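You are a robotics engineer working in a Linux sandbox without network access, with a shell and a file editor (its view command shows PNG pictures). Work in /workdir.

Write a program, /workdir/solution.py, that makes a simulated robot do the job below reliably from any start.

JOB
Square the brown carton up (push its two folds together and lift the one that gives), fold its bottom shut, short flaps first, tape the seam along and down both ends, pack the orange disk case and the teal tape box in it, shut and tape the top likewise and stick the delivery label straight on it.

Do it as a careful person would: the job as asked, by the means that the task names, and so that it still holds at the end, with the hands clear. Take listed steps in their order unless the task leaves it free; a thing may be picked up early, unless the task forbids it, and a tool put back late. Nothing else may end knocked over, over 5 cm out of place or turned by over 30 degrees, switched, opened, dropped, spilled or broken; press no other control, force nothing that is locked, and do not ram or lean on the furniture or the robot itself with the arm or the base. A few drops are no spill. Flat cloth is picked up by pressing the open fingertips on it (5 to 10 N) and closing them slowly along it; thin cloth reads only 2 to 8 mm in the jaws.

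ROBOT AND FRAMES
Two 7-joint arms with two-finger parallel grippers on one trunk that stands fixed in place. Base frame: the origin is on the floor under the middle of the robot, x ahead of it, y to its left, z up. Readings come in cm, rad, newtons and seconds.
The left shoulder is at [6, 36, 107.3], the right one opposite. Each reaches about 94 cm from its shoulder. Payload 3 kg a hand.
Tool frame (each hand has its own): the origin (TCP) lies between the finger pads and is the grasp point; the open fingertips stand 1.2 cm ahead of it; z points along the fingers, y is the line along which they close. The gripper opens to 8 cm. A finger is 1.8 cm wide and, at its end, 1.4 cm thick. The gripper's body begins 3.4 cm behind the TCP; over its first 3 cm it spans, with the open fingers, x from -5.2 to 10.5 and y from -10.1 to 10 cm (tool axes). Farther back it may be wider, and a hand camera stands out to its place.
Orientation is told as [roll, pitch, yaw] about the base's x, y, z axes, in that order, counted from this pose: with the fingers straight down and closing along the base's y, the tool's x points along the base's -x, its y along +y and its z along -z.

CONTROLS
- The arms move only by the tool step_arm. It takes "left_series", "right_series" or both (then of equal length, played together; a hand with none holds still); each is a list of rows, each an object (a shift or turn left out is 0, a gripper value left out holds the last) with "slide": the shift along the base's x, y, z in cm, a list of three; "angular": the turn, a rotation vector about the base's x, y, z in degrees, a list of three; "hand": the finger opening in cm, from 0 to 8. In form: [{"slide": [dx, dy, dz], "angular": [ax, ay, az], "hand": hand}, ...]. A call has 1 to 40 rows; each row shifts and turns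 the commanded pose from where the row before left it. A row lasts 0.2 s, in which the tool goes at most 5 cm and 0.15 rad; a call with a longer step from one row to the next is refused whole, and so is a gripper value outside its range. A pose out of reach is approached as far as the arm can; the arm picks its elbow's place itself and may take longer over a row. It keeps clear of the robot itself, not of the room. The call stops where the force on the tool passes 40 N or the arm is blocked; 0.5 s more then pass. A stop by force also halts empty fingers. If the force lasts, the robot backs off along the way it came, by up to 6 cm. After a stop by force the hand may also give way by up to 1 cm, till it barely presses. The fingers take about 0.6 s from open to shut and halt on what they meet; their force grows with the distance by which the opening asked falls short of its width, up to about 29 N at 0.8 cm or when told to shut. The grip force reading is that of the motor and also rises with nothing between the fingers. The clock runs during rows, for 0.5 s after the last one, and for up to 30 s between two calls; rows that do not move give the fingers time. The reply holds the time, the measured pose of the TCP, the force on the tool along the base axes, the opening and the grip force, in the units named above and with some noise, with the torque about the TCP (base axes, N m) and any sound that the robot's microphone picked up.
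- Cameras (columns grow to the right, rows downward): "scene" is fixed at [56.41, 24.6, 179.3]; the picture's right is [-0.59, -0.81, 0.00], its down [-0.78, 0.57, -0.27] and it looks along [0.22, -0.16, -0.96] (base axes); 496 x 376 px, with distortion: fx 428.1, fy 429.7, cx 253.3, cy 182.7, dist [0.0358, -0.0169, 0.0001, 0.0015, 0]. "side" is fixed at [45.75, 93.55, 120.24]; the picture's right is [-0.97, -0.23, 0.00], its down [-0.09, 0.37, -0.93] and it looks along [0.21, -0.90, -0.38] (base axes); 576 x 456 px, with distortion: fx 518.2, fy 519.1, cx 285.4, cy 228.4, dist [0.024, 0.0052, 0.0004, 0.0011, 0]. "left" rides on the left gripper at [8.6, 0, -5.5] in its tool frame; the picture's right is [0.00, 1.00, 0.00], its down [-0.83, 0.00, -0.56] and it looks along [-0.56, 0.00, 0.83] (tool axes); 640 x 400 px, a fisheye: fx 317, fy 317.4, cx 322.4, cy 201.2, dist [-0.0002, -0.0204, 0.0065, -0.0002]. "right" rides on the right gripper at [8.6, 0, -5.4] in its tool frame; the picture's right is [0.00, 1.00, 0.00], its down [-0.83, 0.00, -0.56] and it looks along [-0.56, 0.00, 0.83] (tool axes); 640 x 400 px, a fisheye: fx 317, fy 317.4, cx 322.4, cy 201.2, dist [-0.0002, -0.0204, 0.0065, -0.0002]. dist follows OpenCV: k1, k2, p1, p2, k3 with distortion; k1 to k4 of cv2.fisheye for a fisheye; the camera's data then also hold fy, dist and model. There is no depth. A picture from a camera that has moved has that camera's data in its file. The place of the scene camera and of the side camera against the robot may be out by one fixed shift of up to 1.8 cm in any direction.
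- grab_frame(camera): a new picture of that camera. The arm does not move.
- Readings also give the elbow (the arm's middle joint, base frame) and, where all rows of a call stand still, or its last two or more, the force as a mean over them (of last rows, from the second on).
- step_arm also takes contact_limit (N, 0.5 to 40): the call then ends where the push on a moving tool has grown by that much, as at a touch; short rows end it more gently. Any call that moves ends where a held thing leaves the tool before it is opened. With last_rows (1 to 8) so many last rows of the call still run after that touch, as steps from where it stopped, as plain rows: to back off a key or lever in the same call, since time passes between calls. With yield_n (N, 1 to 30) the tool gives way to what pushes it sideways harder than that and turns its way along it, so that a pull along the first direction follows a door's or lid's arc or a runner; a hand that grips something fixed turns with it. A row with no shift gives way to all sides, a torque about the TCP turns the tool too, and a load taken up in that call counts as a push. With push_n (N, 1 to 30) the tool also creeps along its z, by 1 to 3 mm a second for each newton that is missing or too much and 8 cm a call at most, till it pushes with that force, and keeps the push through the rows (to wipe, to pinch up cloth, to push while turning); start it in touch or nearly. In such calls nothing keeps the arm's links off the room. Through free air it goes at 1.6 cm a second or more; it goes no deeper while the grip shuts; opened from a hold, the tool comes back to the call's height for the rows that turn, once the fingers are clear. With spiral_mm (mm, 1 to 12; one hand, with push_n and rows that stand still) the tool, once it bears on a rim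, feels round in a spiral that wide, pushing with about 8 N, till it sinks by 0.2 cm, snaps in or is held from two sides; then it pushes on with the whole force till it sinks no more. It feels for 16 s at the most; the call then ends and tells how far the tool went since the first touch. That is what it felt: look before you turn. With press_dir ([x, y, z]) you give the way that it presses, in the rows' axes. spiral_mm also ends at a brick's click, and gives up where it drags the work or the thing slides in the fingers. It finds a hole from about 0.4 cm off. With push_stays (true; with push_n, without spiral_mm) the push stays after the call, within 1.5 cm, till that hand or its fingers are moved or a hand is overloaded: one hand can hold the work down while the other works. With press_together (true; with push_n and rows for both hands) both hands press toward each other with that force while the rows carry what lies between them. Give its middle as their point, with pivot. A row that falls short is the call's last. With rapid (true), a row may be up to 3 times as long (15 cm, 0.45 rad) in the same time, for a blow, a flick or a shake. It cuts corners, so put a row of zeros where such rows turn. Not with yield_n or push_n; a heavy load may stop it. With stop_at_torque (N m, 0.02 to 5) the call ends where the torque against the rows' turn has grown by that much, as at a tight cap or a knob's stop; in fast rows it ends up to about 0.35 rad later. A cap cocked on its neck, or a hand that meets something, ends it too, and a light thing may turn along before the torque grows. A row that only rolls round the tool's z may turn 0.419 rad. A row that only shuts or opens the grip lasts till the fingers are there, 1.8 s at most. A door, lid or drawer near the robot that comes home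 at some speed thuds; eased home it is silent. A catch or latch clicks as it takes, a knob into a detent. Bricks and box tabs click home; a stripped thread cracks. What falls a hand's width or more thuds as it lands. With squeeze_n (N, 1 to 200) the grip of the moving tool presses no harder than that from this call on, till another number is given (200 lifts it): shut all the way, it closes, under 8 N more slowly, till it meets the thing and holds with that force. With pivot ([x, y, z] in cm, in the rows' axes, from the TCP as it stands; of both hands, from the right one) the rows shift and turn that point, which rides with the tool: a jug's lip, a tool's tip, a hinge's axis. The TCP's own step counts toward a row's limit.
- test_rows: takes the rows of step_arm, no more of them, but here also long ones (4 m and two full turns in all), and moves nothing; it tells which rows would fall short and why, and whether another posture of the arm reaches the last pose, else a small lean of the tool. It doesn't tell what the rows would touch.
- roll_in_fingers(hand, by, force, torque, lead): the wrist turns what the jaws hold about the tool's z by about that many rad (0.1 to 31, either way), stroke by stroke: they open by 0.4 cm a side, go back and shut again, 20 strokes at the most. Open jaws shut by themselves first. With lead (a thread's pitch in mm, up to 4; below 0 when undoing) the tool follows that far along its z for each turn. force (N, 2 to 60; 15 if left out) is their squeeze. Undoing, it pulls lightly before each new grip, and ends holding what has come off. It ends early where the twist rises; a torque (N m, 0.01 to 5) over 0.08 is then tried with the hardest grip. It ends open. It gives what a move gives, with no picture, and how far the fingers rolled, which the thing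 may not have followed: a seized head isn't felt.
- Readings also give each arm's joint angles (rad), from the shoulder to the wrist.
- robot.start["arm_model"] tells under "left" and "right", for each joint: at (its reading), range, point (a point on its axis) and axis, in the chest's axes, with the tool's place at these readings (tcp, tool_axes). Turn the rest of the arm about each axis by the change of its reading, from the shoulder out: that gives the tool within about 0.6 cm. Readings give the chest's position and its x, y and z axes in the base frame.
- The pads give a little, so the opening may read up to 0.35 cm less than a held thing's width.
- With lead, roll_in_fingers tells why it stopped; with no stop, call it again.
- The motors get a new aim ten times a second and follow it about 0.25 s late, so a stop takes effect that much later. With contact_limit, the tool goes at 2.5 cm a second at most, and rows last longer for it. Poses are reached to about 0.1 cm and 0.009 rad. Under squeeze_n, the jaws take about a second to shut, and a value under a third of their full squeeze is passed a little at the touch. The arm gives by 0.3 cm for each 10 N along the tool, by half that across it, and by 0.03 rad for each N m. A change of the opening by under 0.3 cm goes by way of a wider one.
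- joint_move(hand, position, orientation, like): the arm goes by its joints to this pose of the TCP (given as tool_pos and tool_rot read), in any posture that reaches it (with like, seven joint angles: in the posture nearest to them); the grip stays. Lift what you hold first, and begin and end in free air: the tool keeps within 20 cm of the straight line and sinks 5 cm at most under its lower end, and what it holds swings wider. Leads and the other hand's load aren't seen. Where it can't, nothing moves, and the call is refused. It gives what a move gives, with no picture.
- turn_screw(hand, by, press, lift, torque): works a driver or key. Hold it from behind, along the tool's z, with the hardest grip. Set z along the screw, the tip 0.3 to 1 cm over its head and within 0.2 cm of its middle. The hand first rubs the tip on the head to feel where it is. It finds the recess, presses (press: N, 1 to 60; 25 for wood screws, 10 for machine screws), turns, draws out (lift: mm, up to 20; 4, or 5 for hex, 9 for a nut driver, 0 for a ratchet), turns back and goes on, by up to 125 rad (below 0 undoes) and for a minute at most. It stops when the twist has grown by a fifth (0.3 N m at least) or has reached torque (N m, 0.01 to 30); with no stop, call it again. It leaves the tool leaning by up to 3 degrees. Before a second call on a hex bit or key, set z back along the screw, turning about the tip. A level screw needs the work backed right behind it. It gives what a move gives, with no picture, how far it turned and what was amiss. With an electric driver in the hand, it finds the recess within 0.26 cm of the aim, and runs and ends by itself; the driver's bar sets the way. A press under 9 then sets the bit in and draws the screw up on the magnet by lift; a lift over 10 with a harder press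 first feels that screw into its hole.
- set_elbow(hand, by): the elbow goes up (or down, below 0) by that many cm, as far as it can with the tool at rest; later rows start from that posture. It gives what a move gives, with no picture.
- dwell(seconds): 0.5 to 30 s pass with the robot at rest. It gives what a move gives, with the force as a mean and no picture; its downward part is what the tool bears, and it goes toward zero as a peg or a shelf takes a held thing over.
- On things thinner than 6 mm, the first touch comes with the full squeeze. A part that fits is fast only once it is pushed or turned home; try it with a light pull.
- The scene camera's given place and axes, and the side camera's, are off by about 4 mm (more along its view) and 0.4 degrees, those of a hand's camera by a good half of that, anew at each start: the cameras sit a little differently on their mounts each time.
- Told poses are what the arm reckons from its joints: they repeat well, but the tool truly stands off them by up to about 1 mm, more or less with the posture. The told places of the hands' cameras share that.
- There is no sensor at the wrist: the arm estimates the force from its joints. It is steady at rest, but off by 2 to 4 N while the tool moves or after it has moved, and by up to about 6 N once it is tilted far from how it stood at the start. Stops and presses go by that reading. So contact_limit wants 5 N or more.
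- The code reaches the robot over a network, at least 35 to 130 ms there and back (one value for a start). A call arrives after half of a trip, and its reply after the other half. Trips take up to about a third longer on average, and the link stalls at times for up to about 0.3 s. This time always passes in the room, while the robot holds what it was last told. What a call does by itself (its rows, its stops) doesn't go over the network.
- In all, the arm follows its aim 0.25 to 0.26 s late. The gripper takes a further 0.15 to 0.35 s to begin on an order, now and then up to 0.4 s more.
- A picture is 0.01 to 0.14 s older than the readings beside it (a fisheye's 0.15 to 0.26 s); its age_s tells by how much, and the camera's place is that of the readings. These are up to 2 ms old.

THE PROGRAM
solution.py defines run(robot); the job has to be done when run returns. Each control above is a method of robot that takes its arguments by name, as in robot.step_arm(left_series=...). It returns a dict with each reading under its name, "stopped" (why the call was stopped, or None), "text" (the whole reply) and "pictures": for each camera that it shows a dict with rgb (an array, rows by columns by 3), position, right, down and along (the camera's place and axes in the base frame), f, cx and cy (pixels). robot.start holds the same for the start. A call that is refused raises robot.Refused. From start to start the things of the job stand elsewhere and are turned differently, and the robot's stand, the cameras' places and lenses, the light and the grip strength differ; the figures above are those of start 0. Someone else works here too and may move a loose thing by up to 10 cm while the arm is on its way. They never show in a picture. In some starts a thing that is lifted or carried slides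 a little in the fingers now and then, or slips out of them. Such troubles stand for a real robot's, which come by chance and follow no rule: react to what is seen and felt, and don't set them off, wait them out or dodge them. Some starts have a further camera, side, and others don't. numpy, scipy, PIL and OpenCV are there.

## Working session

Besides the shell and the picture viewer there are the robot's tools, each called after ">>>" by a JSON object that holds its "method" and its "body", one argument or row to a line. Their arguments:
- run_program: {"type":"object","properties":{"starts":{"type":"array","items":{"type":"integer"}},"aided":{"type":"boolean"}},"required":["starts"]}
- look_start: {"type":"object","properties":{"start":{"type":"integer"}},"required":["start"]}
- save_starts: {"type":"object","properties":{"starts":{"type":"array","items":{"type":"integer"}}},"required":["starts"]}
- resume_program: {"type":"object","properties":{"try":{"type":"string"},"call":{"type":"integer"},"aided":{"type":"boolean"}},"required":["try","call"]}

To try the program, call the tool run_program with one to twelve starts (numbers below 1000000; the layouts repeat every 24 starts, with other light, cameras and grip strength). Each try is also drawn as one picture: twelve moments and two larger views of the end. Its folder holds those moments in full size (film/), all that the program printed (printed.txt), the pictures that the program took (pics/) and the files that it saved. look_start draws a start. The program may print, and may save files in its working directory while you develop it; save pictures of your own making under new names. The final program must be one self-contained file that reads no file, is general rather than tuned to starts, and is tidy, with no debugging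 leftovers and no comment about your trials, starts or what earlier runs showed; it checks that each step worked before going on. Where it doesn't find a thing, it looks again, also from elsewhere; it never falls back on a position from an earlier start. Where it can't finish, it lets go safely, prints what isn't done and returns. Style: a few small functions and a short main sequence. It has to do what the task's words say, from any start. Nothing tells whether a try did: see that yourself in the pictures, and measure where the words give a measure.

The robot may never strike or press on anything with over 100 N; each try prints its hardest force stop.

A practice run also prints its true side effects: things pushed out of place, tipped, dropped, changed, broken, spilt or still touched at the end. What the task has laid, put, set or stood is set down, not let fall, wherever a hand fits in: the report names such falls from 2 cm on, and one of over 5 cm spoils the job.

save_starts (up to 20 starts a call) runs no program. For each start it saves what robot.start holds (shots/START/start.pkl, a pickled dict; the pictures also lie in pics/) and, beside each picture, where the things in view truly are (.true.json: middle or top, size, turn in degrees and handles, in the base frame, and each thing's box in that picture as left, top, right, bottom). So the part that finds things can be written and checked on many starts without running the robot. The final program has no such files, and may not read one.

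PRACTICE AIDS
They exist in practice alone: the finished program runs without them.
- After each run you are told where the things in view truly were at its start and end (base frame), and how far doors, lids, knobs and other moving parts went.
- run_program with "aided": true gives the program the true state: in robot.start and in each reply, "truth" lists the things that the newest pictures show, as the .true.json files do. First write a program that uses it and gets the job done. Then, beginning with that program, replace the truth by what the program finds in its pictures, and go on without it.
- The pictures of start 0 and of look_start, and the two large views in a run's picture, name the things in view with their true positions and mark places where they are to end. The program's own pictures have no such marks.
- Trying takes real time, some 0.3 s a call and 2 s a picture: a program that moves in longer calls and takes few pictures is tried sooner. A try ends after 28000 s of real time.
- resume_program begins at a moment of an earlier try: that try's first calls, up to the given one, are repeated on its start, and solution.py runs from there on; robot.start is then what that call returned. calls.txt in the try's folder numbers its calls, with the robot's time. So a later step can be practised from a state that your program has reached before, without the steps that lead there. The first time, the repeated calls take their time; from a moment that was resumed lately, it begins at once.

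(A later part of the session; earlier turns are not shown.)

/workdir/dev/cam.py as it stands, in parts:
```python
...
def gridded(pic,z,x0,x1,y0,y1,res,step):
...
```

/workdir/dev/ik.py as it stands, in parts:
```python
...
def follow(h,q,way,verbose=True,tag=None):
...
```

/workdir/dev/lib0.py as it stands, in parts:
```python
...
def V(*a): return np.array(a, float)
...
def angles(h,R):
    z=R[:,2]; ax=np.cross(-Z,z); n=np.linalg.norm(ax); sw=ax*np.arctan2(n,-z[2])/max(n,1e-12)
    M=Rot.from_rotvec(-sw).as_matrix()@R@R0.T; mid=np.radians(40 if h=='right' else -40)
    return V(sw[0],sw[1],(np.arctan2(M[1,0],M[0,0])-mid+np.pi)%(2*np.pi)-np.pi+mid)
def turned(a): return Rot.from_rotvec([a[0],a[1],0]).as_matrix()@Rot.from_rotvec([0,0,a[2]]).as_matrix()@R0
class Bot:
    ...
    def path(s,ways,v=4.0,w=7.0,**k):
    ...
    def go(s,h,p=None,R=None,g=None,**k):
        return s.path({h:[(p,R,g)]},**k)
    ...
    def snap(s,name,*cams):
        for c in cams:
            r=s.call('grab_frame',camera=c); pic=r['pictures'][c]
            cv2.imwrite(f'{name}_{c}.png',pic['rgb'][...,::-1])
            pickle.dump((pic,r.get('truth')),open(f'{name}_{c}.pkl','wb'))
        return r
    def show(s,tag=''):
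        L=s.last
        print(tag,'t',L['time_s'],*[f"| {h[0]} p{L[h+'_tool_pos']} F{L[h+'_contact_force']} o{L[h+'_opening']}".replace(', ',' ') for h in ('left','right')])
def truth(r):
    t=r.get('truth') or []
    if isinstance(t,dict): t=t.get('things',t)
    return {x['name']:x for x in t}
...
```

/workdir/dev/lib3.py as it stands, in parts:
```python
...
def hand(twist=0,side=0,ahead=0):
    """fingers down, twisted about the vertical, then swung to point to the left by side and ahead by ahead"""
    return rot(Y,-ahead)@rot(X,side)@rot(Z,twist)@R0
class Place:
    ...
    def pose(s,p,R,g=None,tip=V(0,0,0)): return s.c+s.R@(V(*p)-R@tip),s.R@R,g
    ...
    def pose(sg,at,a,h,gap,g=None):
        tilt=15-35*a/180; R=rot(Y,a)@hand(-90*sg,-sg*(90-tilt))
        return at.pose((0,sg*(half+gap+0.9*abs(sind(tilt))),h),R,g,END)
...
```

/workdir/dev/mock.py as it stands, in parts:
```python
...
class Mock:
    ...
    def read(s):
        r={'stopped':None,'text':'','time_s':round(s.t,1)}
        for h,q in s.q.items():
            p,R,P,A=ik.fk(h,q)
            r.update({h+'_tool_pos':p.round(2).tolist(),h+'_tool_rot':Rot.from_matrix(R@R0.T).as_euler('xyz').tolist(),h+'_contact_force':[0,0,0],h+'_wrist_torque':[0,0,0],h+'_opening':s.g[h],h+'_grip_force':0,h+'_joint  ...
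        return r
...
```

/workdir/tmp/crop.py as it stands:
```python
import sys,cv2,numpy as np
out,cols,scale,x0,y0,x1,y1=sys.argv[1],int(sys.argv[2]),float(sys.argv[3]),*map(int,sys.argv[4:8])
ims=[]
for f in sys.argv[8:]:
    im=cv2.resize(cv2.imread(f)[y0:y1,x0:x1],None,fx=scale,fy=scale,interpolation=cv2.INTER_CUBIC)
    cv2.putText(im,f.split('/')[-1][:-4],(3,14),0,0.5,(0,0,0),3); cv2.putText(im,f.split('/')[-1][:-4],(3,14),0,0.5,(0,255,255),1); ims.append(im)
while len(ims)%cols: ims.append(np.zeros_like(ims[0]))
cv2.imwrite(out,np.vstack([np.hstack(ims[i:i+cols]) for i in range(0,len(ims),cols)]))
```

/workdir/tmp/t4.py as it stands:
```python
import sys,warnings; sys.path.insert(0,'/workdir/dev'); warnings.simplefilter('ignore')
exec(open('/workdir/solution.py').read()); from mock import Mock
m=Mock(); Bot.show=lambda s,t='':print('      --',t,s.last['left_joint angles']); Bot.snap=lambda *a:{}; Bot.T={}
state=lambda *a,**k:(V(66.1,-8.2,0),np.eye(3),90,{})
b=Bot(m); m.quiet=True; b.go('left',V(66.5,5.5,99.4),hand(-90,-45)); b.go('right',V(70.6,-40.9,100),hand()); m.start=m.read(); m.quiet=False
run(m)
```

View /workdir/tmp/a.png

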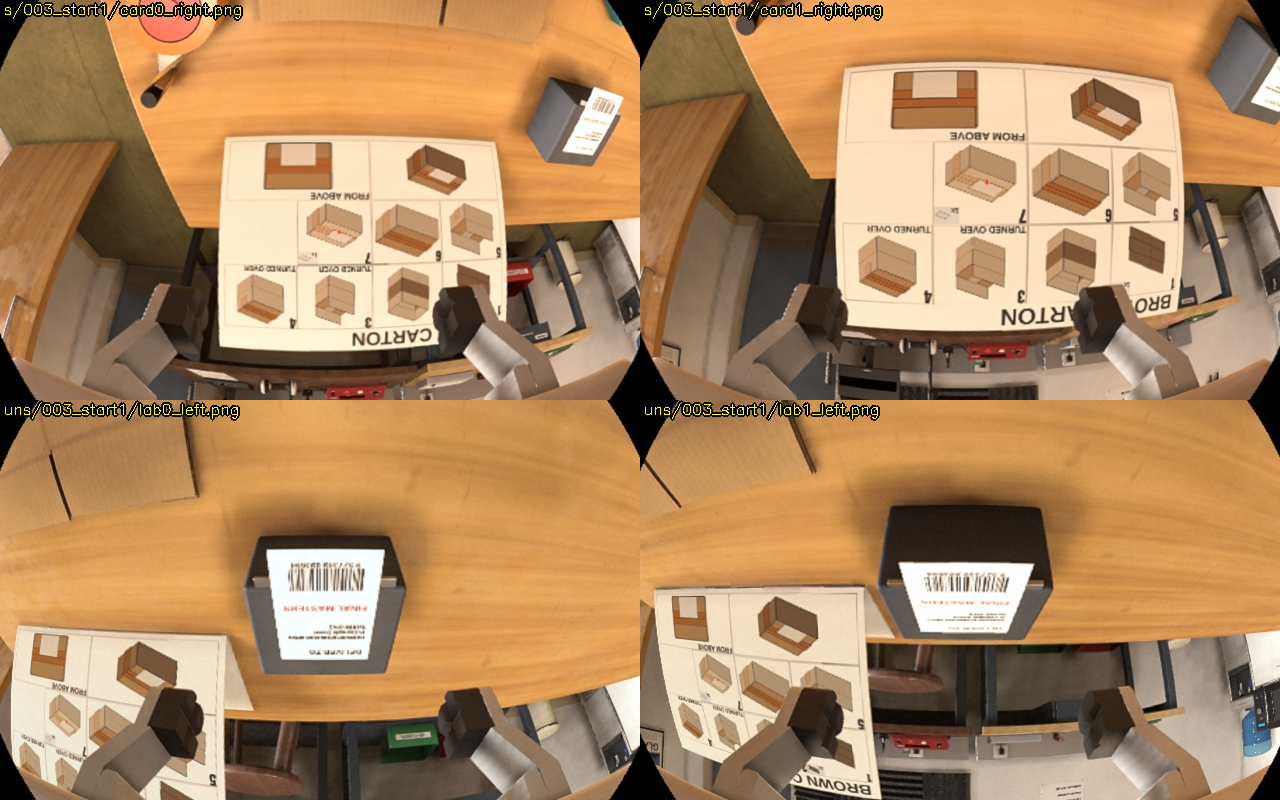

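```bash
cd /workdir; cat > tmp/t5.py <<'E'
import sys,warnings,json,glob; sys.path.insert(0,'/workdir/dev'); warnings.simplefilter('ignore')
exec(open('dev/lib0.py').read()); exec(open('dev/lib3.py').read()); import ik
def T(s):
    d={}
    for f in glob.glob(f'shots/{s}/pics/*.true.json'):
        t=json.load(open(f)); t=t.get('things',t) if isinstance(t,dict) else t
        d.update({x['name']:x for x in t})
    return d
for s in range(24):
    t=T(s); l=t.get('delivery label'); g=t.get('red tape gun')
    if not l: print(s,'none'); continue
    L=Place(l['centre'],l['yaw']+90); out=[]
    for h,tw in (('left',-90),('left',90),('right',90),('right',-90)):
      for tilt in (35,45):
        p,R,_=L.pose((-3.7,0,7.5),hand(tw,0,90-tilt),None,END)
        q=ik.Q0[h].copy(); p0,Ra,_,_=ik.fk(h,q); a,c=angles(h,Ra),angles(h,R)
        way=[(p0+(p+Z*5-p0)*u,turned(a+(c-a)*u)) for u in np.linspace(0,1,8)[1:]]+[(p,R)]
        q,w=ik.follow(h,q,way,False); lo,hi=ik.lim(h).T; m=np.minimum(q-lo,hi-q)
        out.append(f'{w:5.2f}j{m.argmin()+1}')
    print(s,l['centre'][:2],l['yaw']+90,g and g['centre'][:2],*out)
E
python3 tmp/t5.py
```

```text
0 [89.5, 28.2] -13.0 None  0.15j6  0.40j6  0.15j6  0.40j6 -15.77j2 -16.19j2 -22.18j7 -21.85j7
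1 [89.5, 27.5] 0.0 [75.4, -28.6]  0.13j6  0.40j6  0.14j6  0.39j6 -12.28j2 -13.10j2 -18.04j7 -17.31j7
2 [92.0, 9.9] -30.0 [70.9, -48.3]  0.40j6  0.55j2  0.41j6  0.60j2 -9.74j2 -10.16j2 -17.92j7 -17.75j7
3 [87.1, 7.2] 3.0 None  0.54j6  0.72j6  0.24j7  0.18j7  0.50j2  0.50j2  0.02j7  0.07j7
4 [87.0, 8.3] 13.0 [70.0, -46.7]  0.69j2  0.73j2  0.05j7  0.13j7  0.46j2  0.50j2  0.16j7  0.15j7
5 [90.1, 17.7] 11.0 [79.4, -37.2]  0.57j6  0.72j2  0.23j7  0.20j7 -4.55j2 -5.24j2 -7.95j7 -6.44j7
6 [89.6, -5.3] 20.0 None -1.92j2 -2.61j2 -9.84j7 -8.60j7  0.28j6  0.55j6  0.28j6  0.53j6
7 [92.5, 28.5] 9.0 [86.8, -32.6]  0.31j6  0.57j6  0.31j6  0.32j7 -13.67j2 -14.42j2 -17.14j7 -16.04j7
8 [89.8, 8.0] 2.0 [71.4, -48.9]  0.54j2  0.66j2  0.24j7  0.18j7  0.29j2 -0.56j2 -4.49j2 -2.82j7
9 [84.6, 27.5] -17.0 [74.9, -38.2]  0.06j6  0.30j6  0.05j6  0.29j6 -12.43j2 -13.38j2 -20.89j7 -20.58j7
10 [90.0, 5.5] -14.0 None  0.31j6  0.59j6  0.31j6  0.48j7 -0.82j2 -1.66j2 -8.03j7 -7.16j7
11 [82.2, 13.2] 26.0 [77.3, -50.6]  0.85j2  0.87j2 -1.21j7  0.00j7  0.38j6  0.58j2  0.33j6  0.29j7
12 [87.5, 20.4] -16.0 None  0.11j6  0.36j6  0.11j6  0.36j6 -9.06j2 -9.84j2 -17.74j7 -15.81j7
13 [86.6, 30.5] -6.0 None  0.03j6  0.30j6  0.04j6  0.30j6 -13.69j2 -14.20j2 -19.76j7 -19.33j7
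14 [89.5, 17.5] 0.0 None  0.24j6  0.52j6  0.25j6  0.35j7 -5.23j2 -5.96j2 -11.88j7 -9.57j7
15 [89.5, 17.5] 0.0 None  0.24j6  0.52j6  0.25j6  0.35j7 -5.23j2 -5.96j2 -11.88j7 -9.57j7
16 [89.9, 26.0] -12.0 None  0.15j6  0.41j6  0.15j6  0.41j6 -14.20j2 -14.72j2 -21.73j7 -19.77j7
17 [87.1, 14.7] -33.0 [76.6, -39.8]  0.30j6  0.49j6  0.29j6  0.52j6 -10.19j2 -10.31j2 -19.01j7 -18.75j7
18 [91.4, 7.6] 14.0 None  0.55j2  0.57j2 -0.89j2  0.00j7  0.15j2 -0.78j2  0.01j7 -0.83j7
19 [85.9, 36.7] -28.0 [78.4, -28.6]  0.40j6  0.54j6  0.60j6  0.67j6 -23.94j2 -25.26j2 -33.27j7 -32.65j7
20 [91.0, 8.7] 21.0 [70.9, -39.5]  0.56j2  0.56j2 -7.05j2 -1.43j7  0.16j2 -0.71j2  0.14j2 -0.69j2
21 [89.7, 13.7] -29.0 [77.6, -48.1]  0.31j6  0.53j6  0.31j6  0.55j6 -10.14j2 -10.45j2 -18.33j7 -18.12j7
22 [90.8, 11.6] -25.0 [72.5, -42.1]  0.30j6  0.54j6  0.30j6  0.54j6 -8.08j2 -8.79j2 -16.40j7 -15.66j7
23 [89.0, 7.7] -10.0 None  0.27j6  0.55j6  0.28j6  0.39j7 -0.31j2 -1.22j2 -7.52j7 -6.18j7
```

```bash
cd /workdir; cat > dev/e15.py <<'E'
def lab(b,n):
    r=b.snap(n,'right'); T=truth(r); t=T.get('delivery label',{}); b.show(n); print('     ',{k:t.get(k) for k in('centre','yaw','tilt','foot_top_z','size')})
def run(robot):
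    b=Bot(robot); L=Place((89.5,17.5),0)
    at=lambda x,z,tilt,g=None:L.pose((-5.7+x,0,7.5+z),hand(-90,0,90-tilt),g,END)
    b.path({'left':[at(-6,14,55,4),at(-2.5,0,45)],'right':[(V(72,-25,105),None),(V(79,0,92),hand(80,30),8)]})
    lab(b,'L00')
    b.go('left',*at(1.7,0,45),v=1); lab(b,'L0')
    b.go('left',g=0,squeeze_n=200); lab(b,'L1')
    b.go('left',*at(1.9,1.5,45),v=0.5); lab(b,'L2')
    b.go('left',*at(2.8,4,45),v=0.5); lab(b,'L3')
    b.go('left',*at(4.5,7,45),v=0.5); lab(b,'L4')
    b.go('left',*at(5,12,45),v=0.5); lab(b,'L5')
    b.go('left',*at(0,14,45),v=1); lab(b,'L6')
    b.go('left',*at(-4,14,60),v=1); lab(b,'L7'); b.snap('L7','left','side')
E
cat dev/lib0.py dev/lib3.py dev/e15.py > solution.py; python3 tmp/t4.py 2>&1 | grep -v "centre"
```

```text
   3 rows 22 gap 10.3 | l margin 0.37 j6 err 0.0 low 78.6 | r margin 0.73 j2 err 0.0 low 90.0
      -- L00 [0.61, 0.93, -0.45, 1.73, -0.13, -0.21, -0.96]
   4 rows 5 gap 10.5 | l margin 0.39 j6 err 0.0 low 78.6
      -- L0 [0.51, 1.01, -0.37, 1.53, -0.16, -0.11, -0.98]
   5 rows 1 gap 10.7 | l margin 0.47 j6 err 0.0 low 78.6
      -- L1 [0.51, 1.01, -0.37, 1.53, -0.16, -0.11, -0.98]
   6 rows 4 gap 10.6 | l margin 0.47 j6 err 0.0 low 79.0
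      -- L2 [0.51, 0.98, -0.37, 1.54, -0.17, -0.09, -0.99]
   7 rows 6 gap 10.2 | l margin 0.5 j6 err 0.0 low 80.5
      -- L3 [0.48, 0.94, -0.34, 1.52, -0.18, -0.04, -1.01]
   8 rows 7 gap 10.1 | l margin 0.55 j6 err 0.0 low 83.0
      -- L4 [0.44, 0.92, -0.3, 1.45, -0.18, 0.04, -1.04]
   9 rows 11 gap 9.9 | l margin 0.62 j6 err 0.0 low 86.1
      -- L5 [0.42, 0.84, -0.27, 1.45, -0.19, 0.12, -1.08]
   10 rows 6 gap 9.7 | l margin 0.61 j6 err 0.0 low 90.9
      -- L6 [0.53, 0.67, -0.36, 1.71, -0.22, 0.04, -1.02]
   11 rows 4 gap 9.7 | l margin 0.69 j6 err 0.0 low 93.3
      -- L7 [0.4, 0.55, -0.17, 1.74, -0.15, 0.36, -1.17]
```

```bash
cd /workdir; sed -i 's/at(1.7,0,45)/at(2.0,0,45)/; s/at(1.9,1.5,45)/at(2.2,1.5,45)/' dev/e15.py; cat dev/lib0.py dev/lib3.py dev/e15.py > solution.py
```

```text
(no output)
```

>>> {"method": "resume_program", "body": {
  "try": "runs/023_start14",
  "call": 230,
  "aided": true
}}

```text
start 14: the program crashed; ended at 483 s after 5 calls; force stops 1, the hardest at 40 N; side effects: delivery label is still touched; picture: runs/024_start14/film.png
truly, at the start (base frame, cm): brown carton middle [70.3, -3.3, 75.2], turned -100.0 degrees; orange disk case middle [57.4, 18.0, 76.7], turned -9.0 degrees; brown carton inside top [66.2, -2.5, 82.8], turned -100.0 degrees; teal tape box middle [70.2, 26.7, 76.2], turned 119.0 degrees; delivery label middle [89.5, 17.5, 82.5], turned -90.0 degrees; brown carton back bottom flap middle [59.2, -16.5, 76.1], turned to 0.0 degrees (shut 90.0, open 0.0); brown carton right bottom flap middle [59.0, -19.5, 75.4], turned to -0.0 degrees (shut 90.0, open 0.0); brown carton back wall middle [67.7, -18.0, 76.1], turned to 178.0 degrees (shut 90.0, open 0.0); brown carton right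 wall middle [67.1, -21.0, 75.4], turned to 2.0 degrees (shut 90.0, open 0.0); brown carton front bottom flap middle [61.8, -1.8, 75.2], turned to 0.0 degrees (shut 90.0, open 0.0); brown carton left bottom flap middle [62.7, 1.1, 75.8], turned to 0.0 degrees (shut 90.0, open 0.0); label feeder middle [92.1, 17.5, 78.7], turned -90.0 degrees; brown carton left wall middle [70.9, -0.3, 75.8], turned to 2.0 degrees (shut 90.0, open 0.0); brown carton back top flap middle [76.2, -19.6, 76.1], turned to 0.0 degrees (shut 90.0, open 0.0); brown carton right top flap middle [75.2, -22.5, 75.4], turned to -0.0 degrees (shut 90.0, open 0.0); brown carton left top flap middle [79.0, -1.8, 75.8], turned to 0.0 degrees (shut 90.0, open 0.0)
truly, at the end (base frame, cm): brown carton middle [66.4, -16.4, 80.0], turned 180.0 degrees; orange disk case middle [66.1, -7.8, 77.1], turned 0.0 degrees; teal tape box middle [66.2, -7.8, 80.0], turned 0.0 degrees; delivery label middle [90.1, 17.5, 83.8], turned -90.0 degrees; label feeder middle [92.1, 17.5, 78.7], turned -90.0 degrees; brown carton left top flap middle [73.1, -9.0, 83.6], turned to 102.5 degrees (shut 90.0, open 0.0); brown carton left wall middle [76.8, -8.8, 80.0], turned to 87.5 degrees (shut 90.0, open 0.0); brown carton back top flap middle [65.9, -4.9, 84.8], turned to 90.5 degrees (shut 90.0, open 0.0); brown carton back wall middle [65.9, -1.1, 80.0], turned to 92.5 degrees (shut 90.0, open 0.0); brown carton front top flap middle [66.4, -12.6, 84.8], turned to 90.6 degrees (shut 90.0, open 0.0); brown carton left bottom flap middle [73.0, -9.0, 75.5], turned to 89.8 degrees (shut 90.0, open 0.0); brown carton back bottom flap middle [65.9, -4.9, 75.2], turned to 90.1 degrees (shut 90.0, open 0.0); brown carton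 right top flap middle [59.2, -8.5, 83.9], turned to 97.5 degrees (shut 90.0, open 0.0); brown carton front bottom flap middle [66.4, -12.6, 75.2], turned to 90.1 degrees (shut 90.0, open 0.0); brown carton right bottom flap middle [59.3, -8.5, 75.7], turned to 92.6 degrees (shut 90.0, open 0.0); brown carton right wall middle [55.5, -8.7, 80.0], turned to 87.5 degrees (shut 90.0, open 0.0)
truly, parts that move: brown carton back bottom flap turns from 90 (shut) to 0 (open) degrees: 0 at the start, 0 to 90.3 on the way, 90.1 at the end; brown carton right bottom flap turns from 90 (shut) to 0 (open) degrees: -0 at the start, -0 to 93.3 on the way, 92.6 at the end; brown carton back wall turns from 90 (shut) to 0 (open) degrees: 178 at the start, 92.5 to 178 on the way, 92.5 at the end; brown carton right wall turns from 90 (shut) to 0 (open) degrees: 2 at the start, 2 to 87.5 on the way, 87.5 at the end; brown carton front bottom flap turns from 90 (shut) to 0 (open) degrees: 0 at the start, 0 to 90.2 on the way, 90.1 at the end; brown carton left bottom flap turns from 90 (shut) to 0 (open) degrees: 0 at the start, 0 to 90.5 on the way, 89.8 at the end; brown carton left wall turns from 90 (shut) to 0 (open) degrees: 2 at the start, 2 to 87.5 on the way, 87.5 at the end; brown carton back top flap turns from 90 (shut) to 0 (open) degrees: 0 at the start, -50.9 to 90.5 on the way, 90.5 at the end
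L00 t 479.9 | l p[80.43 17.49 83.35] F[-1.4 -0.5 1.4] o3.95 | r p[78.98 -0.02 92.01] F[-1.4 -0.6 -1.0] o7.98
      {'centre': [89.5, 17.5, 82.5], 'yaw': -90.0, 'tilt': 0, 'foot_top_z': [82.4, 82.6], 'size': [7.6, 11.4, 0.0]}
L0 t 481.7 | l p[84.91 17.52 83.33] F[-1.4 -0.1 1.2] o3.95 | r p[78.96 -0.06 92.05] F[-1.5 -0.4 -1.4] o7.98
      {'centre': [89.5, 17.5, 82.5], 'yaw': -90.0, 'tilt': 0, 'foot_top_z': [82.4, 82.6], 'size': [7.6, 11.4, 0.0]}
   > stopped in row 1 (left hand): the force on the tool passed its limit at 40 N (the readings are from after the stop); the commanded pose is now the measured one
Traceback (most recent call last):
  File "solution.py", line 229, in run
    b.go('left',g=0,squeeze_n=200); lab(b,'L1')
    ~~~~^^^^^^^^^^^^^^^^^^^^^^^^^^
  File "solution.py", line 65, in go
    return s.path({h:[(p,R,g)]},**k)
           ~~~~~~^^^^^^^^^^^^^^^^^^^
  File "solution.py", line 61, in path
    if 'as much as was asked' not in r['stopped']: raise RuntimeError('stopped')
                                                   ^^^^^^^^^^^^^^^^^^^^^^^^^^^^^
RuntimeError: stopped
```

```bash
cd /workdir; ls runs/024_start14 runs/024_start14/film runs/024_start14/pics; python3 tmp/crop.py tmp/a.png 2 2 160 60 480 330 runs/024_start14/L00_right.png runs/024_start14/L0_right.png
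```

```text
runs/024_start14:
L00_right.pkl
L00_right.png
L0_right.pkl
L0_right.png
calls.txt
film
film.png
pics
printed.txt
solution.py

runs/024_start14/film:
00_335s.png
01_355s.png
02_355s.png
03_379s.png
04_399s.png
05_423s.png
06_423s.png
07_445s.png
08_469s.png
09_475s.png
10_475s.png
11_483s.png

runs/024_start14/pics:
287_scene.json
287_scene.png
289_right.json
289_right.png
291_right.json
291_right.png
```

View /workdir/tmp/a.png

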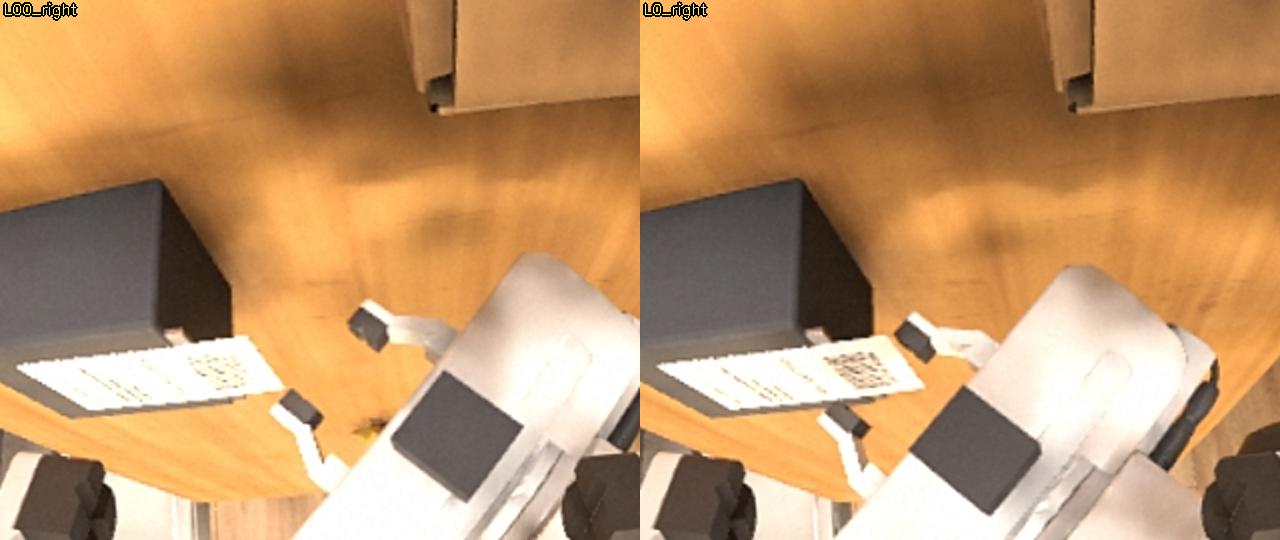

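View /workdir/runs/024_start14/film.png

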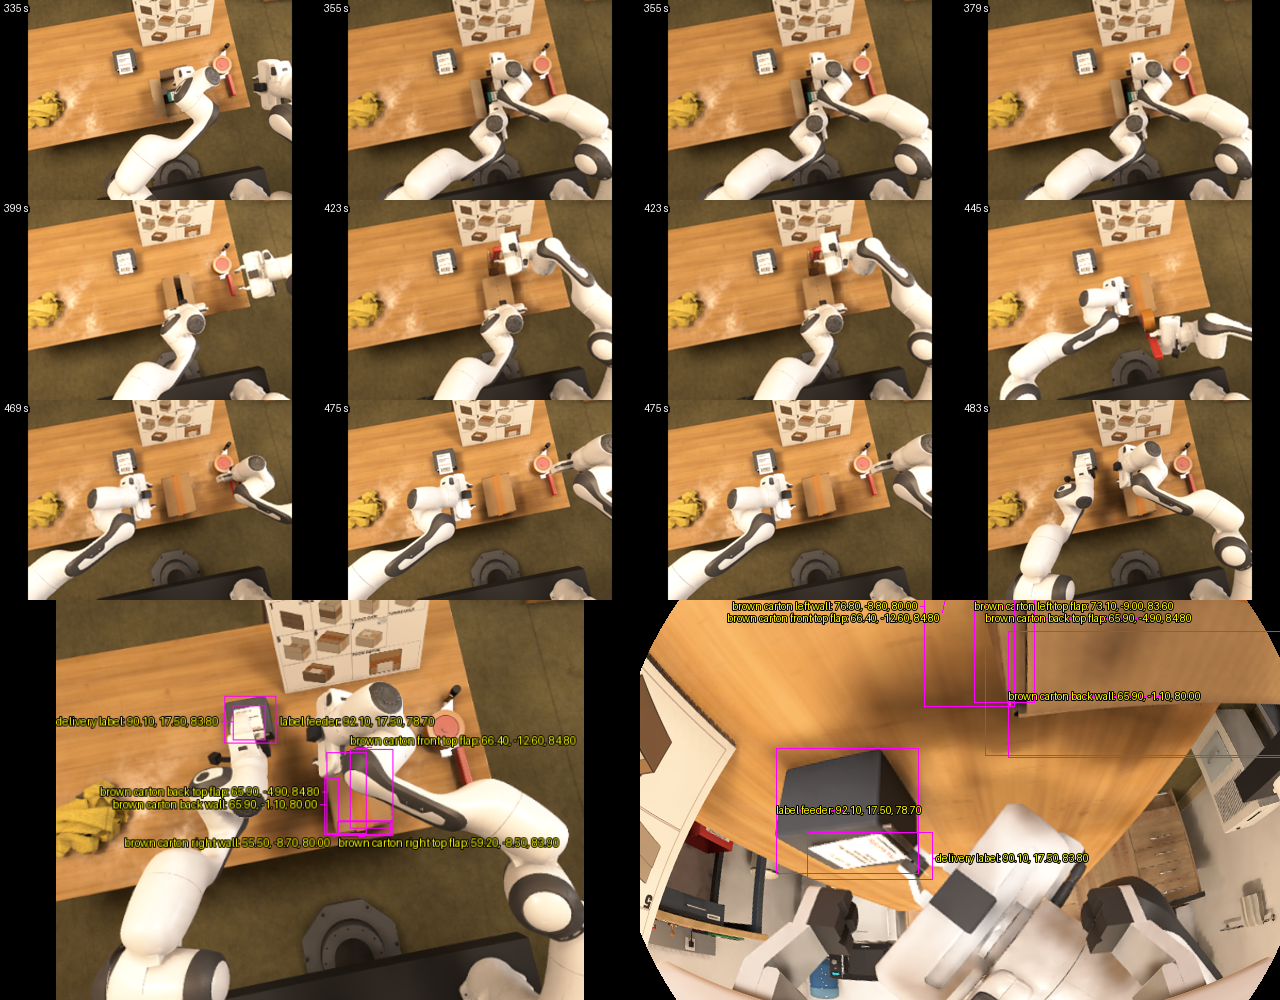

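```bash
cd /workdir; python3 -c "
import cv2
im=cv2.imread('runs/024_start14/film.png'); print(im.shape)
c=im[730:930,760:1060]; cv2.imwrite('tmp/a.png',cv2.resize(c,None,fx=4,fy=4,interpolation=cv2.INTER_CUBIC))
"; cat runs/024_start14/calls.txt | tail -7
```

```text
(1000, 1280, 3)
229 474.6 s grab_frame
230 474.8 s grab_frame
231 479.9 s step_arm
232 480.0 s grab_frame
233 481.7 s step_arm
234 481.8 s grab_frame
235 483.1 s step_arm
```

View /workdir/tmp/a.png

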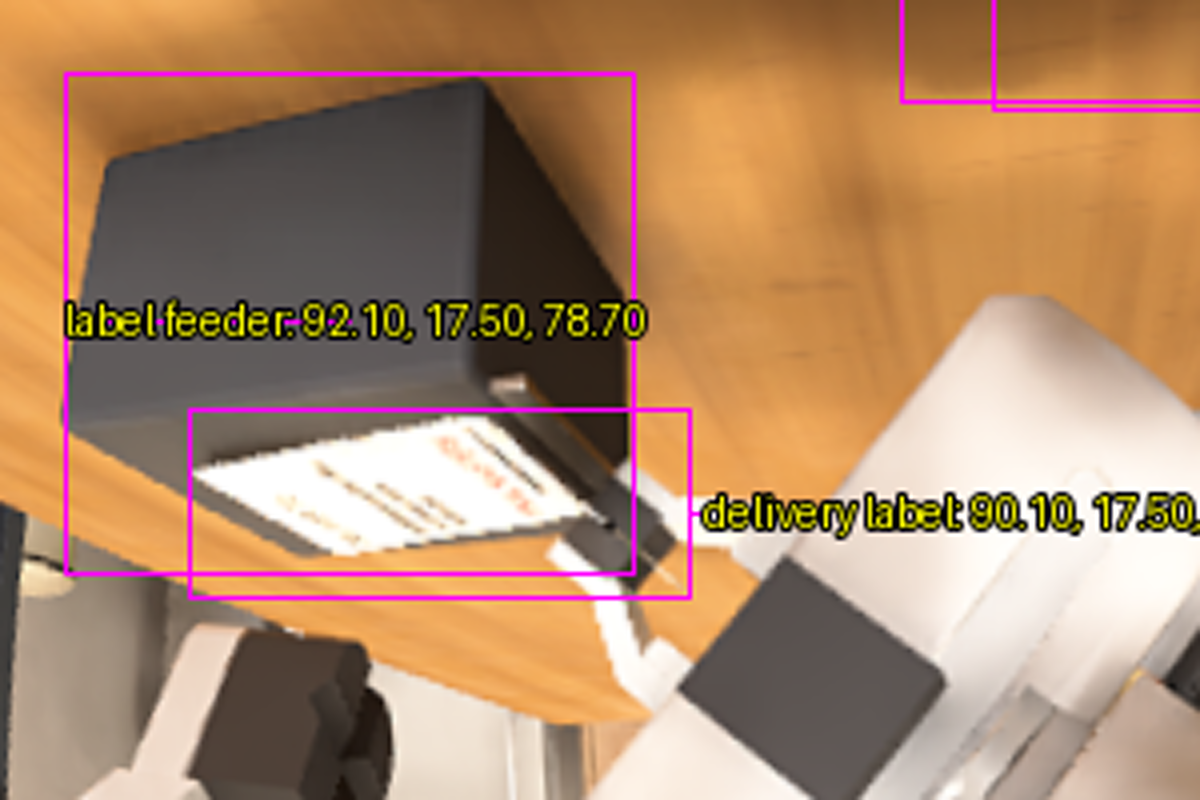

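```bash
cd /workdir; cat > dev/e16.py <<'E'
def lab(b,n):
    r=b.snap(n,'right'); T=truth(r); t=T.get('delivery label',{}); b.show(n); print('     ',*[t.get(k) for k in('centre','yaw','tilt','foot_top_z','size')])
def run(robot):
    b=Bot(robot); L=Place((89.5,17.5),0); box=Place((66.15,-8.75),0)
    at=lambda x,z,tilt,g=None:L.pose((-5.7+x,0,7.5+z),hand(-90,0,90-tilt),g,END)
    lab(b,'L1')
    b.go('left',*at(2.2,3,45),v=0.5); lab(b,'L2')
    b.go('left',*at(1,8,45),v=0.5); lab(b,'L3')
    b.go('left',*at(0,10,30),v=1); lab(b,'L4')
    b.go('left',*at(0,12,70),v=1); lab(b,'L5')
    on=lambda x,z,tilt,g=None:box.pose((-5.7+x,3.6,10+z),hand(-90,0,90-tilt),g,END)
    b.path({'left':[at(-8,14,50),on(2,12,50)],'right':[(V(72,-22,97),None),(V(68,-22,92),hand(85,35))]}); lab(b,'L6')
    for i,z in enumerate((8,6,4,2.5,1.2)):
        b.go('left',*on(2,z,50),v=0.5); lab(b,f'M{i}')
E
cat dev/lib0.py dev/lib3.py dev/e16.py > solution.py; sed -i "s/b.go('left',V(66.5,5.5,99.4),hand(-90,-45)); b.go('right',V(70.6,-40.9,100),hand())/b.go('left',V(84.9,17.5,83.4),hand(-90,0,45)); b.go('right',V(79,0,92),hand(80,30))/" tmp/t4.py; python3 tmp/t4.py 2>&1 | grep -v "None"
```

```text
      -- L1 [0.42, 1.0, -0.34, 1.46, -0.71, -0.06, -0.5]
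   3 rows 6 gap 10.3 | l margin 0.52 j6 err 0.0 low 79.2
      -- L2 [0.39, 0.93, -0.28, 1.48, -0.71, -0.02, -0.55]
   4 rows 11 gap 9.7 | l margin 0.56 j6 err 0.0 low 82.1
      -- L3 [0.37, 0.79, -0.25, 1.58, -0.73, 0.02, -0.58]
!! 5 rows 3 gap 9.7 | l margin 0.17 j6 err 0.0 low 86.1
      -- L4 [0.91, 1.06, -0.99, 1.69, -0.55, -0.4, -0.23]
   6 rows 6 gap 9.7 | l margin 0.36 j6 err 0.0 low 87.5
      -- L5 [0.0, 0.77, 0.32, 1.37, -0.44, 0.73, -1.08]
   7 rows 13 gap 11.6 | l margin 0.72 j6 err 0.0 low 92.7 | r margin 0.86 j2 err 0.0 low 89.4
      -- L6 [0.67, 0.38, -0.02, 1.94, -1.06, 0.46, -0.03]
   8 rows 8 gap 11.1 | l margin 0.99 j6 err 0.0 low 89.5
      -- M0 [0.69, 0.45, -0.05, 1.93, -1.15, 0.42, 0.08]
   9 rows 4 gap 11.0 | l margin 0.97 j6 err 0.0 low 87.5
      -- M1 [0.7, 0.49, -0.07, 1.92, -1.19, 0.4, 0.13]
   10 rows 4 gap 10.4 | l margin 0.96 j6 err 0.0 low 85.5
      -- M2 [0.72, 0.53, -0.09, 1.9, -1.23, 0.38, 0.19]
   11 rows 3 gap 10.1 | l margin 0.94 j6 err 0.0 low 84.0
      -- M3 [0.73, 0.56, -0.1, 1.89, -1.27, 0.37, 0.23]
   12 rows 3 gap 10.1 | l margin 0.93 j6 err 0.0 low 82.7
      -- M4 [0.73, 0.59, -0.11, 1.88, -1.29, 0.36, 0.26]
```

```bash
cd /workdir; sed -i 's/at(0,10,30)/at(0,10,38)/' dev/e16.py; cat dev/lib0.py dev/lib3.py dev/e16.py > solution.py
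```

```text
(no output)
```

>>> {"method": "resume_program", "body": {
  "try": "runs/024_start14",
  "call": 235,
  "aided": true
}}

```text
start 14: the program ran to its end; ended at 503 s after 21 calls; force stops 1, the hardest at 40 N; side effects: delivery label is still touched; picture: runs/025_start14/film.png
truly, at the start (base frame, cm): brown carton middle [70.3, -3.3, 75.2], turned -100.0 degrees; orange disk case middle [57.4, 18.0, 76.7], turned -9.0 degrees; brown carton inside top [66.2, -2.5, 82.8], turned -100.0 degrees; teal tape box middle [70.2, 26.7, 76.2], turned 119.0 degrees; delivery label middle [89.5, 17.5, 82.5], turned -90.0 degrees; brown carton back bottom flap middle [59.2, -16.5, 76.1], turned to 0.0 degrees (shut 90.0, open 0.0); brown carton right bottom flap middle [59.0, -19.5, 75.4], turned to -0.0 degrees (shut 90.0, open 0.0); brown carton back wall middle [67.7, -18.0, 76.1], turned to 178.0 degrees (shut 90.0, open 0.0); brown carton right wall middle [67.1, -21.0, 75.4], turned to 2.0 degrees (shut 90.0, open 0.0); brown carton front bottom flap middle [61.8, -1.8, 75.2], turned to 0.0 degrees (shut 90.0, open 0.0); brown carton left bottom flap middle [62.7, 1.1, 75.8], turned to 0.0 degrees (shut 90.0, open 0.0); label feeder middle [92.1, 17.5, 78.7], turned -90.0 degrees; brown carton left wall middle [70.9, -0.3, 75.8], turned to 2.0 degrees (shut 90.0, open 0.0); brown carton back top flap middle [76.2, -19.6, 76.1], turned to 0.0 degrees (shut 90.0, open 0.0); brown carton right top flap middle [75.2, -22.5, 75.4], turned to -0.0 degrees (shut 90.0, open 0.0); brown carton left top flap middle [79.0, -1.8, 75.8], turned to 0.0 degrees (shut 90.0, open 0.0)
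truly, at the end (base frame, cm): brown carton middle [66.4, -16.4, 80.0], turned 180.0 degrees; delivery label middle [66.2, -5.0, 86.4], turned -90.0 degrees; brown carton back top flap middle [65.9, -4.9, 84.8], turned to 90.5 degrees (shut 90.0, open 0.0); brown carton right top flap middle [59.3, -8.6, 83.9], turned to 97.5 degrees (shut 90.0, open 0.0); brown carton front top flap middle [66.5, -12.6, 84.8], turned to 90.6 degrees (shut 90.0, open 0.0); brown carton back wall middle [65.9, -1.1, 80.0], turned to 92.5 degrees (shut 90.0, open 0.0); brown carton right wall middle [55.5, -8.7, 80.0], turned to 87.5 degrees (shut 90.0, open 0.0); brown carton left top flap middle [73.1, -9.0, 83.6], turned to 102.5 degrees (shut 90.0, open 0.0); brown carton back bottom flap middle [65.9, -4.9, 75.2], turned to 90.0 degrees (shut 90.0, open 0.0); brown carton front bottom flap middle [66.5, -12.6, 75.2], turned to 90.0 degrees (shut 90.0, open 0.0); brown carton left wall middle [76.9, -8.8, 80.0], turned to 87.5 degrees (shut 90.0, open 0.0); red tape gun middle [75.7, -39.0, 77.9], turned 2.0 degrees; label feeder middle [92.1, 17.5, 78.7], turned -90.0 degrees; carton leaflet middle [109.9, -15.0, 88.3], turned -90.0 degrees
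truly, parts that move: brown carton back bottom flap turns from 90 (shut) to 0 (open) degrees: 0 at the start, 0 to 90.1 on the way, 90 at the end; brown carton right bottom flap turns from 90 (shut) to 0 (open) degrees: -0 at the start, -0 to -0 on the way, -0 at the end; brown carton back wall turns from 90 (shut) to 0 (open) degrees: 178 at the start, 92.5 to 178 on the way, 92.5 at the end; brown carton right wall turns from 90 (shut) to 0 (open) degrees: 2 at the start, 2 to 87.5 on the way, 87.5 at the end; brown carton front bottom flap turns from 90 (shut) to 0 (open) degrees: 0 at the start, 0 to 90.1 on the way, 90 at the end; brown carton left bottom flap turns from 90 (shut) to 0 (open) degrees: 0 at the start, 0 to 0 on the way, 0 at the end; brown carton left wall turns from 90 (shut) to 0 (open) degrees: 2 at the start, 2 to 87.5 on the way, 87.5 at the end; brown carton back top flap turns from 90 (shut) to 0 (open) degrees: 0 at the start, 0 to 90.5 on the way, 90.5 at the end
L1 t 483.1 | l p[85.51 17.47 84.63] F[-1.2 0.6 1.5] o0.03 | r p[78.97 -0.05 92.03] F[-1.5 -0.5 -1.8] o7.98
      [90.1, 17.5, 83.8] -90.0 0 [82.5, 85.2] [7.6, 11.4, 0.0]
L2 t 484.9 | l p[85.14 17.54 86.29] F[-0.3 -0.8 0.5] o0.03 | r p[78.97 -0.05 92.02] F[-1.7 -0.6 -2.5] o7.98
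      [89.5, 17.6, 84.7] -90.0 20 [82.5, 86.8] [7.6, 11.4, 0.0]
L3 t 488.0 | l p[83.9 17.62 91.18] F[-2.5 0.2 0.9] o0.03 | r p[78.97 -0.06 92.03] F[-1.0 -1.1 -2.0] o7.98
      [86.7, 17.6, 87.2] -90.0 55 [82.7, 91.7] [7.6, 11.4, 0.0]
L4 t 489.4 | l p[82.81 17.49 93.1] F[-1.9 -0.3 0.8] o0.03 | r p[78.97 -0.05 92.01] F[-0.6 -2.1 -2.3] o7.98
      [86.0, 17.6, 89.4] -90.0 50 [85.3, 93.6] [7.6, 11.4, 0.0]
L5 t 491.2 | l p[83.33 17.57 95.52] F[-1.3 -0.2 0.8] o0.03 | r p[78.96 -0.05 92.04] F[-1.1 -1.5 -1.6] o7.98
      [84.6, 17.6, 90.8] -90.0 75 [85.3, 96.2] [7.6, 11.4, 0.0]
L6 t 494.7 | l p[61.59 -5.09 97.83] F[-2.1 0.8 -0.1] o0.03 | r p[67.99 -21.97 92.05] F[-0.6 -0.5 -0.3] o7.98
      [64.2, -5.1, 93.7] -90.0 58 [88.9, 98.4] [7.6, 11.4, 0.0]
M0 t 497.1 | l p[61.59 -5.09 93.81] F[-2.2 -0.9 1.2] o0.03 | r p[68.02 -21.99 92.07] F[-0.6 -1.1 -0.1] o7.98
      [64.3, -5.0, 89.7] -90.0 56 [85.0, 94.4] [7.6, 11.4, 0.0]
M1 t 498.8 | l p[61.58 -5.14 91.84] F[-1.7 1.2 1.1] o0.03 | r p[68.02 -21.99 92.07] F[-0.9 -1.0 0.4] o7.98
      [65.3, -5.1, 88.7] -90.0 41 [84.9, 92.4] [7.6, 11.4, 0.0]
M2 t 500.4 | l p[61.63 -5.15 89.76] F[-2.2 0.7 1.6] o0.03 | r p[68.02 -21.99 92.07] F[-0.9 -0.8 0.9] o7.98
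      [65.9, -5.1, 87.6] -90.0 27 [84.9, 90.4] [7.6, 11.4, 0.0]
M3 t 501.8 | l p[61.59 -5.09 88.27] F[-1.4 0.9 1.4] o0.03 | r p[68.02 -22.0 92.07] F[-1.0 -0.4 0.7] o7.98
      [66.0, -5.0, 86.9] -90.0 14 [84.9, 88.9] [7.6, 11.4, 0.0]
M4 t 503.2 | l p[61.67 -5.11 87.33] F[-0.2 -0.7 5.3] o0.03 | r p[68.01 -21.99 92.07] F[-1.3 0.1 0.4] o7.98
      [66.2, -5.0, 86.4] -90.0 0 [84.9, 87.9] [7.6, 11.4, 0.0]
```

```bash
cd /workdir; R=runs/025_start14; python3 tmp/crop.py tmp/a.png 4 1.25 170 130 430 400 $R/L{1,2,3,4,5,6}_right.png $R/M{0,1,2,3,4}_right.png
```

```text
(no output)
```

View /workdir/tmp/a.png

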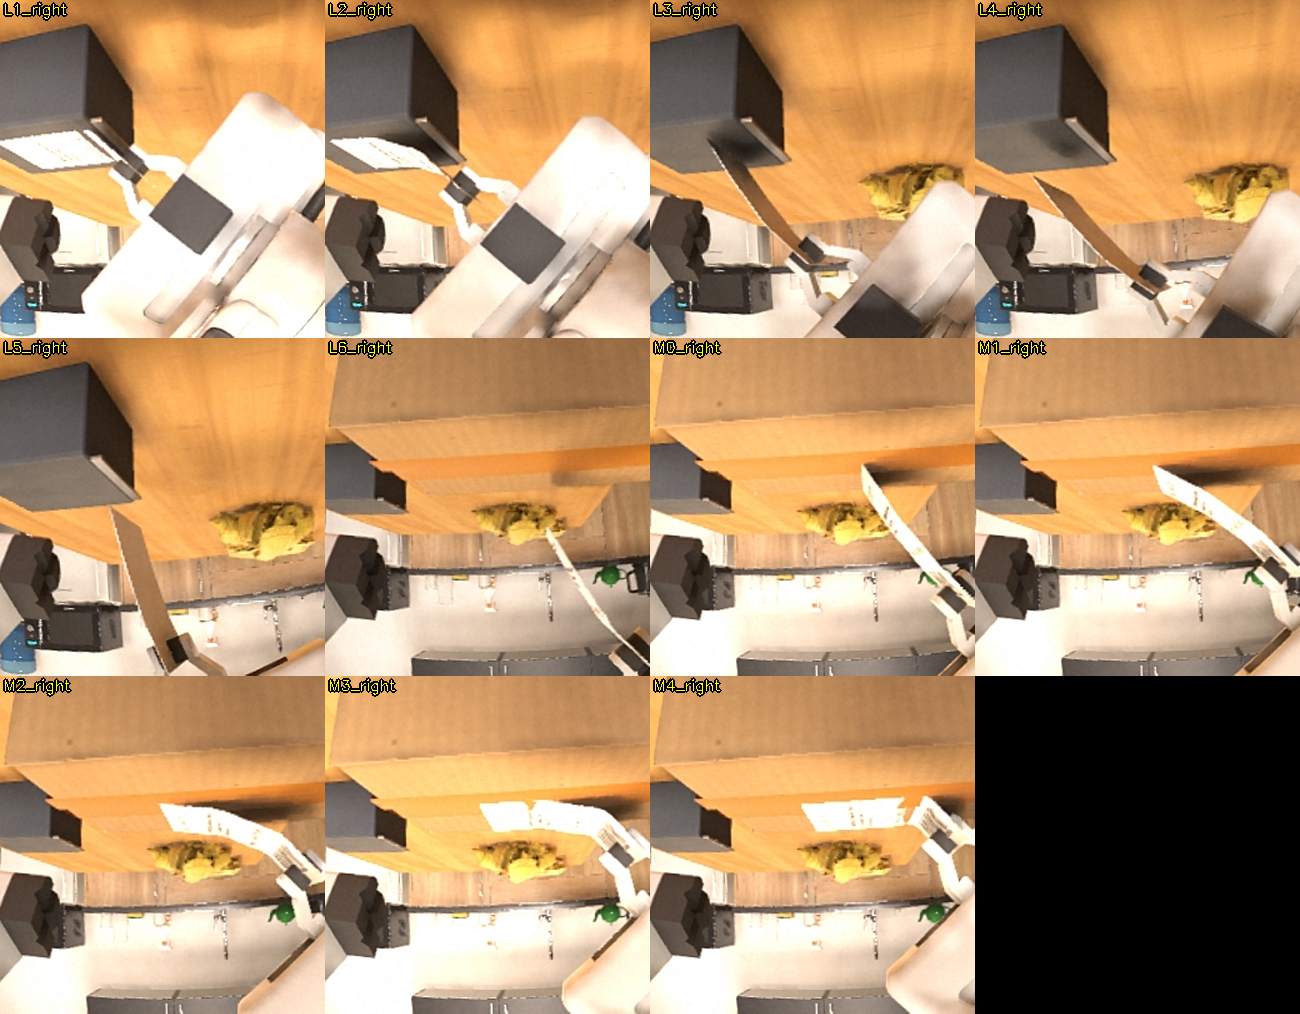

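```bash
cd /workdir; cat > dev/e17.py <<'E'
def lab(b,n):
    r=b.snap(n,'right'); T=truth(r); t=T.get('delivery label',{}); b.show(n); print('     ',*[t.get(k) for k in('centre','yaw','tilt','foot_top_z')])
def run(robot):
    b=Bot(robot); box=Place((66.15,-8.75),0)
    on=lambda x,z,tilt,g=0:box.pose((-5.7+x,3.6,10+z),hand(-90,0,90-tilt),g,END-Y*g/2)
    print((hand(-90,0,40)@Y).round(2))
    b.go('right',V(66,-20,90),hand(88,40))
    b.path({'left':[on(2,1.3,50,g) for g in (0.5,1,1.5,2,2.5,3)]},v=0.5); lab(b,'N0')
    b.go('left',*on(1,1.3,50,3),v=0.3); lab(b,'N1')
    b.go('left',*on(0,1.3,50,3),v=0.3); lab(b,'N2')
    b.go('left',*on(-1.5,1.5,50,3),v=0.3); lab(b,'N3')
    b.go('left',*on(-3,5,50,3),v=0.5); lab(b,'N4')
    dab=lambda x,z:box.pose((x,3.6,10+z),hand(0,0,10),3,LOW)
    b.path({'left':[on(-3,9,60,3),dab(0,8)]}); lab(b,'N5')
    b.go('right',V(66,-26,93))
    for x in (0,-2.3,-4.6):
        b.path({'left':[dab(x,2),dab(x,0.6)]},v=2); b.go('left',*dab(x,-0.3),v=0.3); b.show('dab'); b.go('left',*dab(x,2),v=1)
    b.go('left',*dab(-4.6,10)); b.go('right',V(66,-20,90)); lab(b,'N6')
E
cat dev/lib0.py dev/lib3.py dev/e17.py > solution.py; sed -i "s/b.go('left',V(84.9,17.5,83.4),hand(-90,0,45)); b.go('right',V(79,0,92),hand(80,30))/b.go('left',V(61.67,-5.11,87.33),hand(-90,0,40)); b.go('right',V(68,-22,92),hand(85,35))/" tmp/t4.py; python3 tmp/t4.py 2>&1 | grep -v "None"
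python3 - <<'E'
import pickle,sys,cv2; sys.path.insert(0,'dev'); from cam import *
pic,t=pickle.load(open('runs/003_start1/lab0_left.pkl','rb'))
for k in('position','right','down','along'): pic[k]=np.array(pic[k])
cv2.imwrite('tmp/a.png',gridded(pic,82.5,81,100,19,36,0.025,1))
E
```

```text
!! 1 rows 15 gap 1.4 | l margin 0.84 j4 err 0.0 low 82.9
!! 2 rows 14 gap 1.0 | r margin 0.74 j4 err 0.0 low 89.4
[0.77 0.   0.64]
   3 rows 1 gap 8.3 | r margin 1.07 j4 err 0.0 low 86.5
   4 rows 6 gap 8.2 | l margin 0.93 j6 err 0.0 low 83.5
      -- N0 [0.72, 0.59, -0.11, 1.86, -1.24, 0.36, 0.2]
   5 rows 4 gap 8.2 | l margin 0.93 j6 err 0.0 low 84.3
      -- N1 [0.74, 0.57, -0.11, 1.88, -1.26, 0.36, 0.23]
   6 rows 4 gap 8.4 | l margin 0.94 j6 err 0.0 low 84.3
      -- N2 [0.75, 0.55, -0.12, 1.91, -1.28, 0.36, 0.25]
   7 rows 6 gap 8.6 | l margin 0.94 j6 err 0.0 low 84.3
      -- N3 [0.77, 0.52, -0.12, 1.95, -1.3, 0.37, 0.29]
   8 rows 8 gap 9.2 | l margin 0.95 j6 err 0.0 low 85.7
      -- N4 [0.77, 0.42, -0.1, 2.02, -1.24, 0.41, 0.22]
   9 rows 16 gap 3.5 | l margin 1.01 j6 err 0.0 low 91.2
      -- N5 [0.61, 0.63, 0.01, 1.53, -0.14, 0.84, 0.7]
   10 rows 2 gap 6.4 | r margin 1.06 j4 err 0.0 low 88.0
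   11 rows 4 gap 9.2 | l margin 0.99 j2 err 0.0 low 85.6
   12 rows 3 gap 9.2 | l margin 0.97 j2 err 0.0 low 84.7
      -- dab [0.61, 0.75, -0.0, 1.54, -0.15, 0.71, 0.72]
   13 rows 3 gap 9.2 | l margin 0.99 j2 err 0.0 low 85.5
   14 rows 3 gap 9.2 | l margin 1.04 j2 err 0.0 low 85.6
   15 rows 3 gap 9.2 | l margin 1.03 j2 err 0.0 low 84.7
      -- dab [0.63, 0.7, -0.0, 1.64, -0.16, 0.66, 0.75]
   16 rows 3 gap 9.2 | l margin 1.04 j2 err 0.0 low 85.5
   17 rows 3 gap 9.2 | l margin 1.09 j2 err 0.0 low 85.6
   18 rows 3 gap 9.2 | l margin 1.08 j2 err 0.0 low 84.7
      -- dab [0.65, 0.65, -0.01, 1.73, -0.17, 0.63, 0.78]
   19 rows 3 gap 9.2 | l margin 1.09 j2 err 0.0 low 85.5
   20 rows 2 gap 9.4 | l margin 1.18 j2 err 0.0 low 91.0
   21 rows 2 gap 4.9 | r margin 1.06 j4 err 0.0 low 86.5
      -- N6 [0.64, 0.49, 0.01, 1.71, -0.15, 0.81, 0.75]
```

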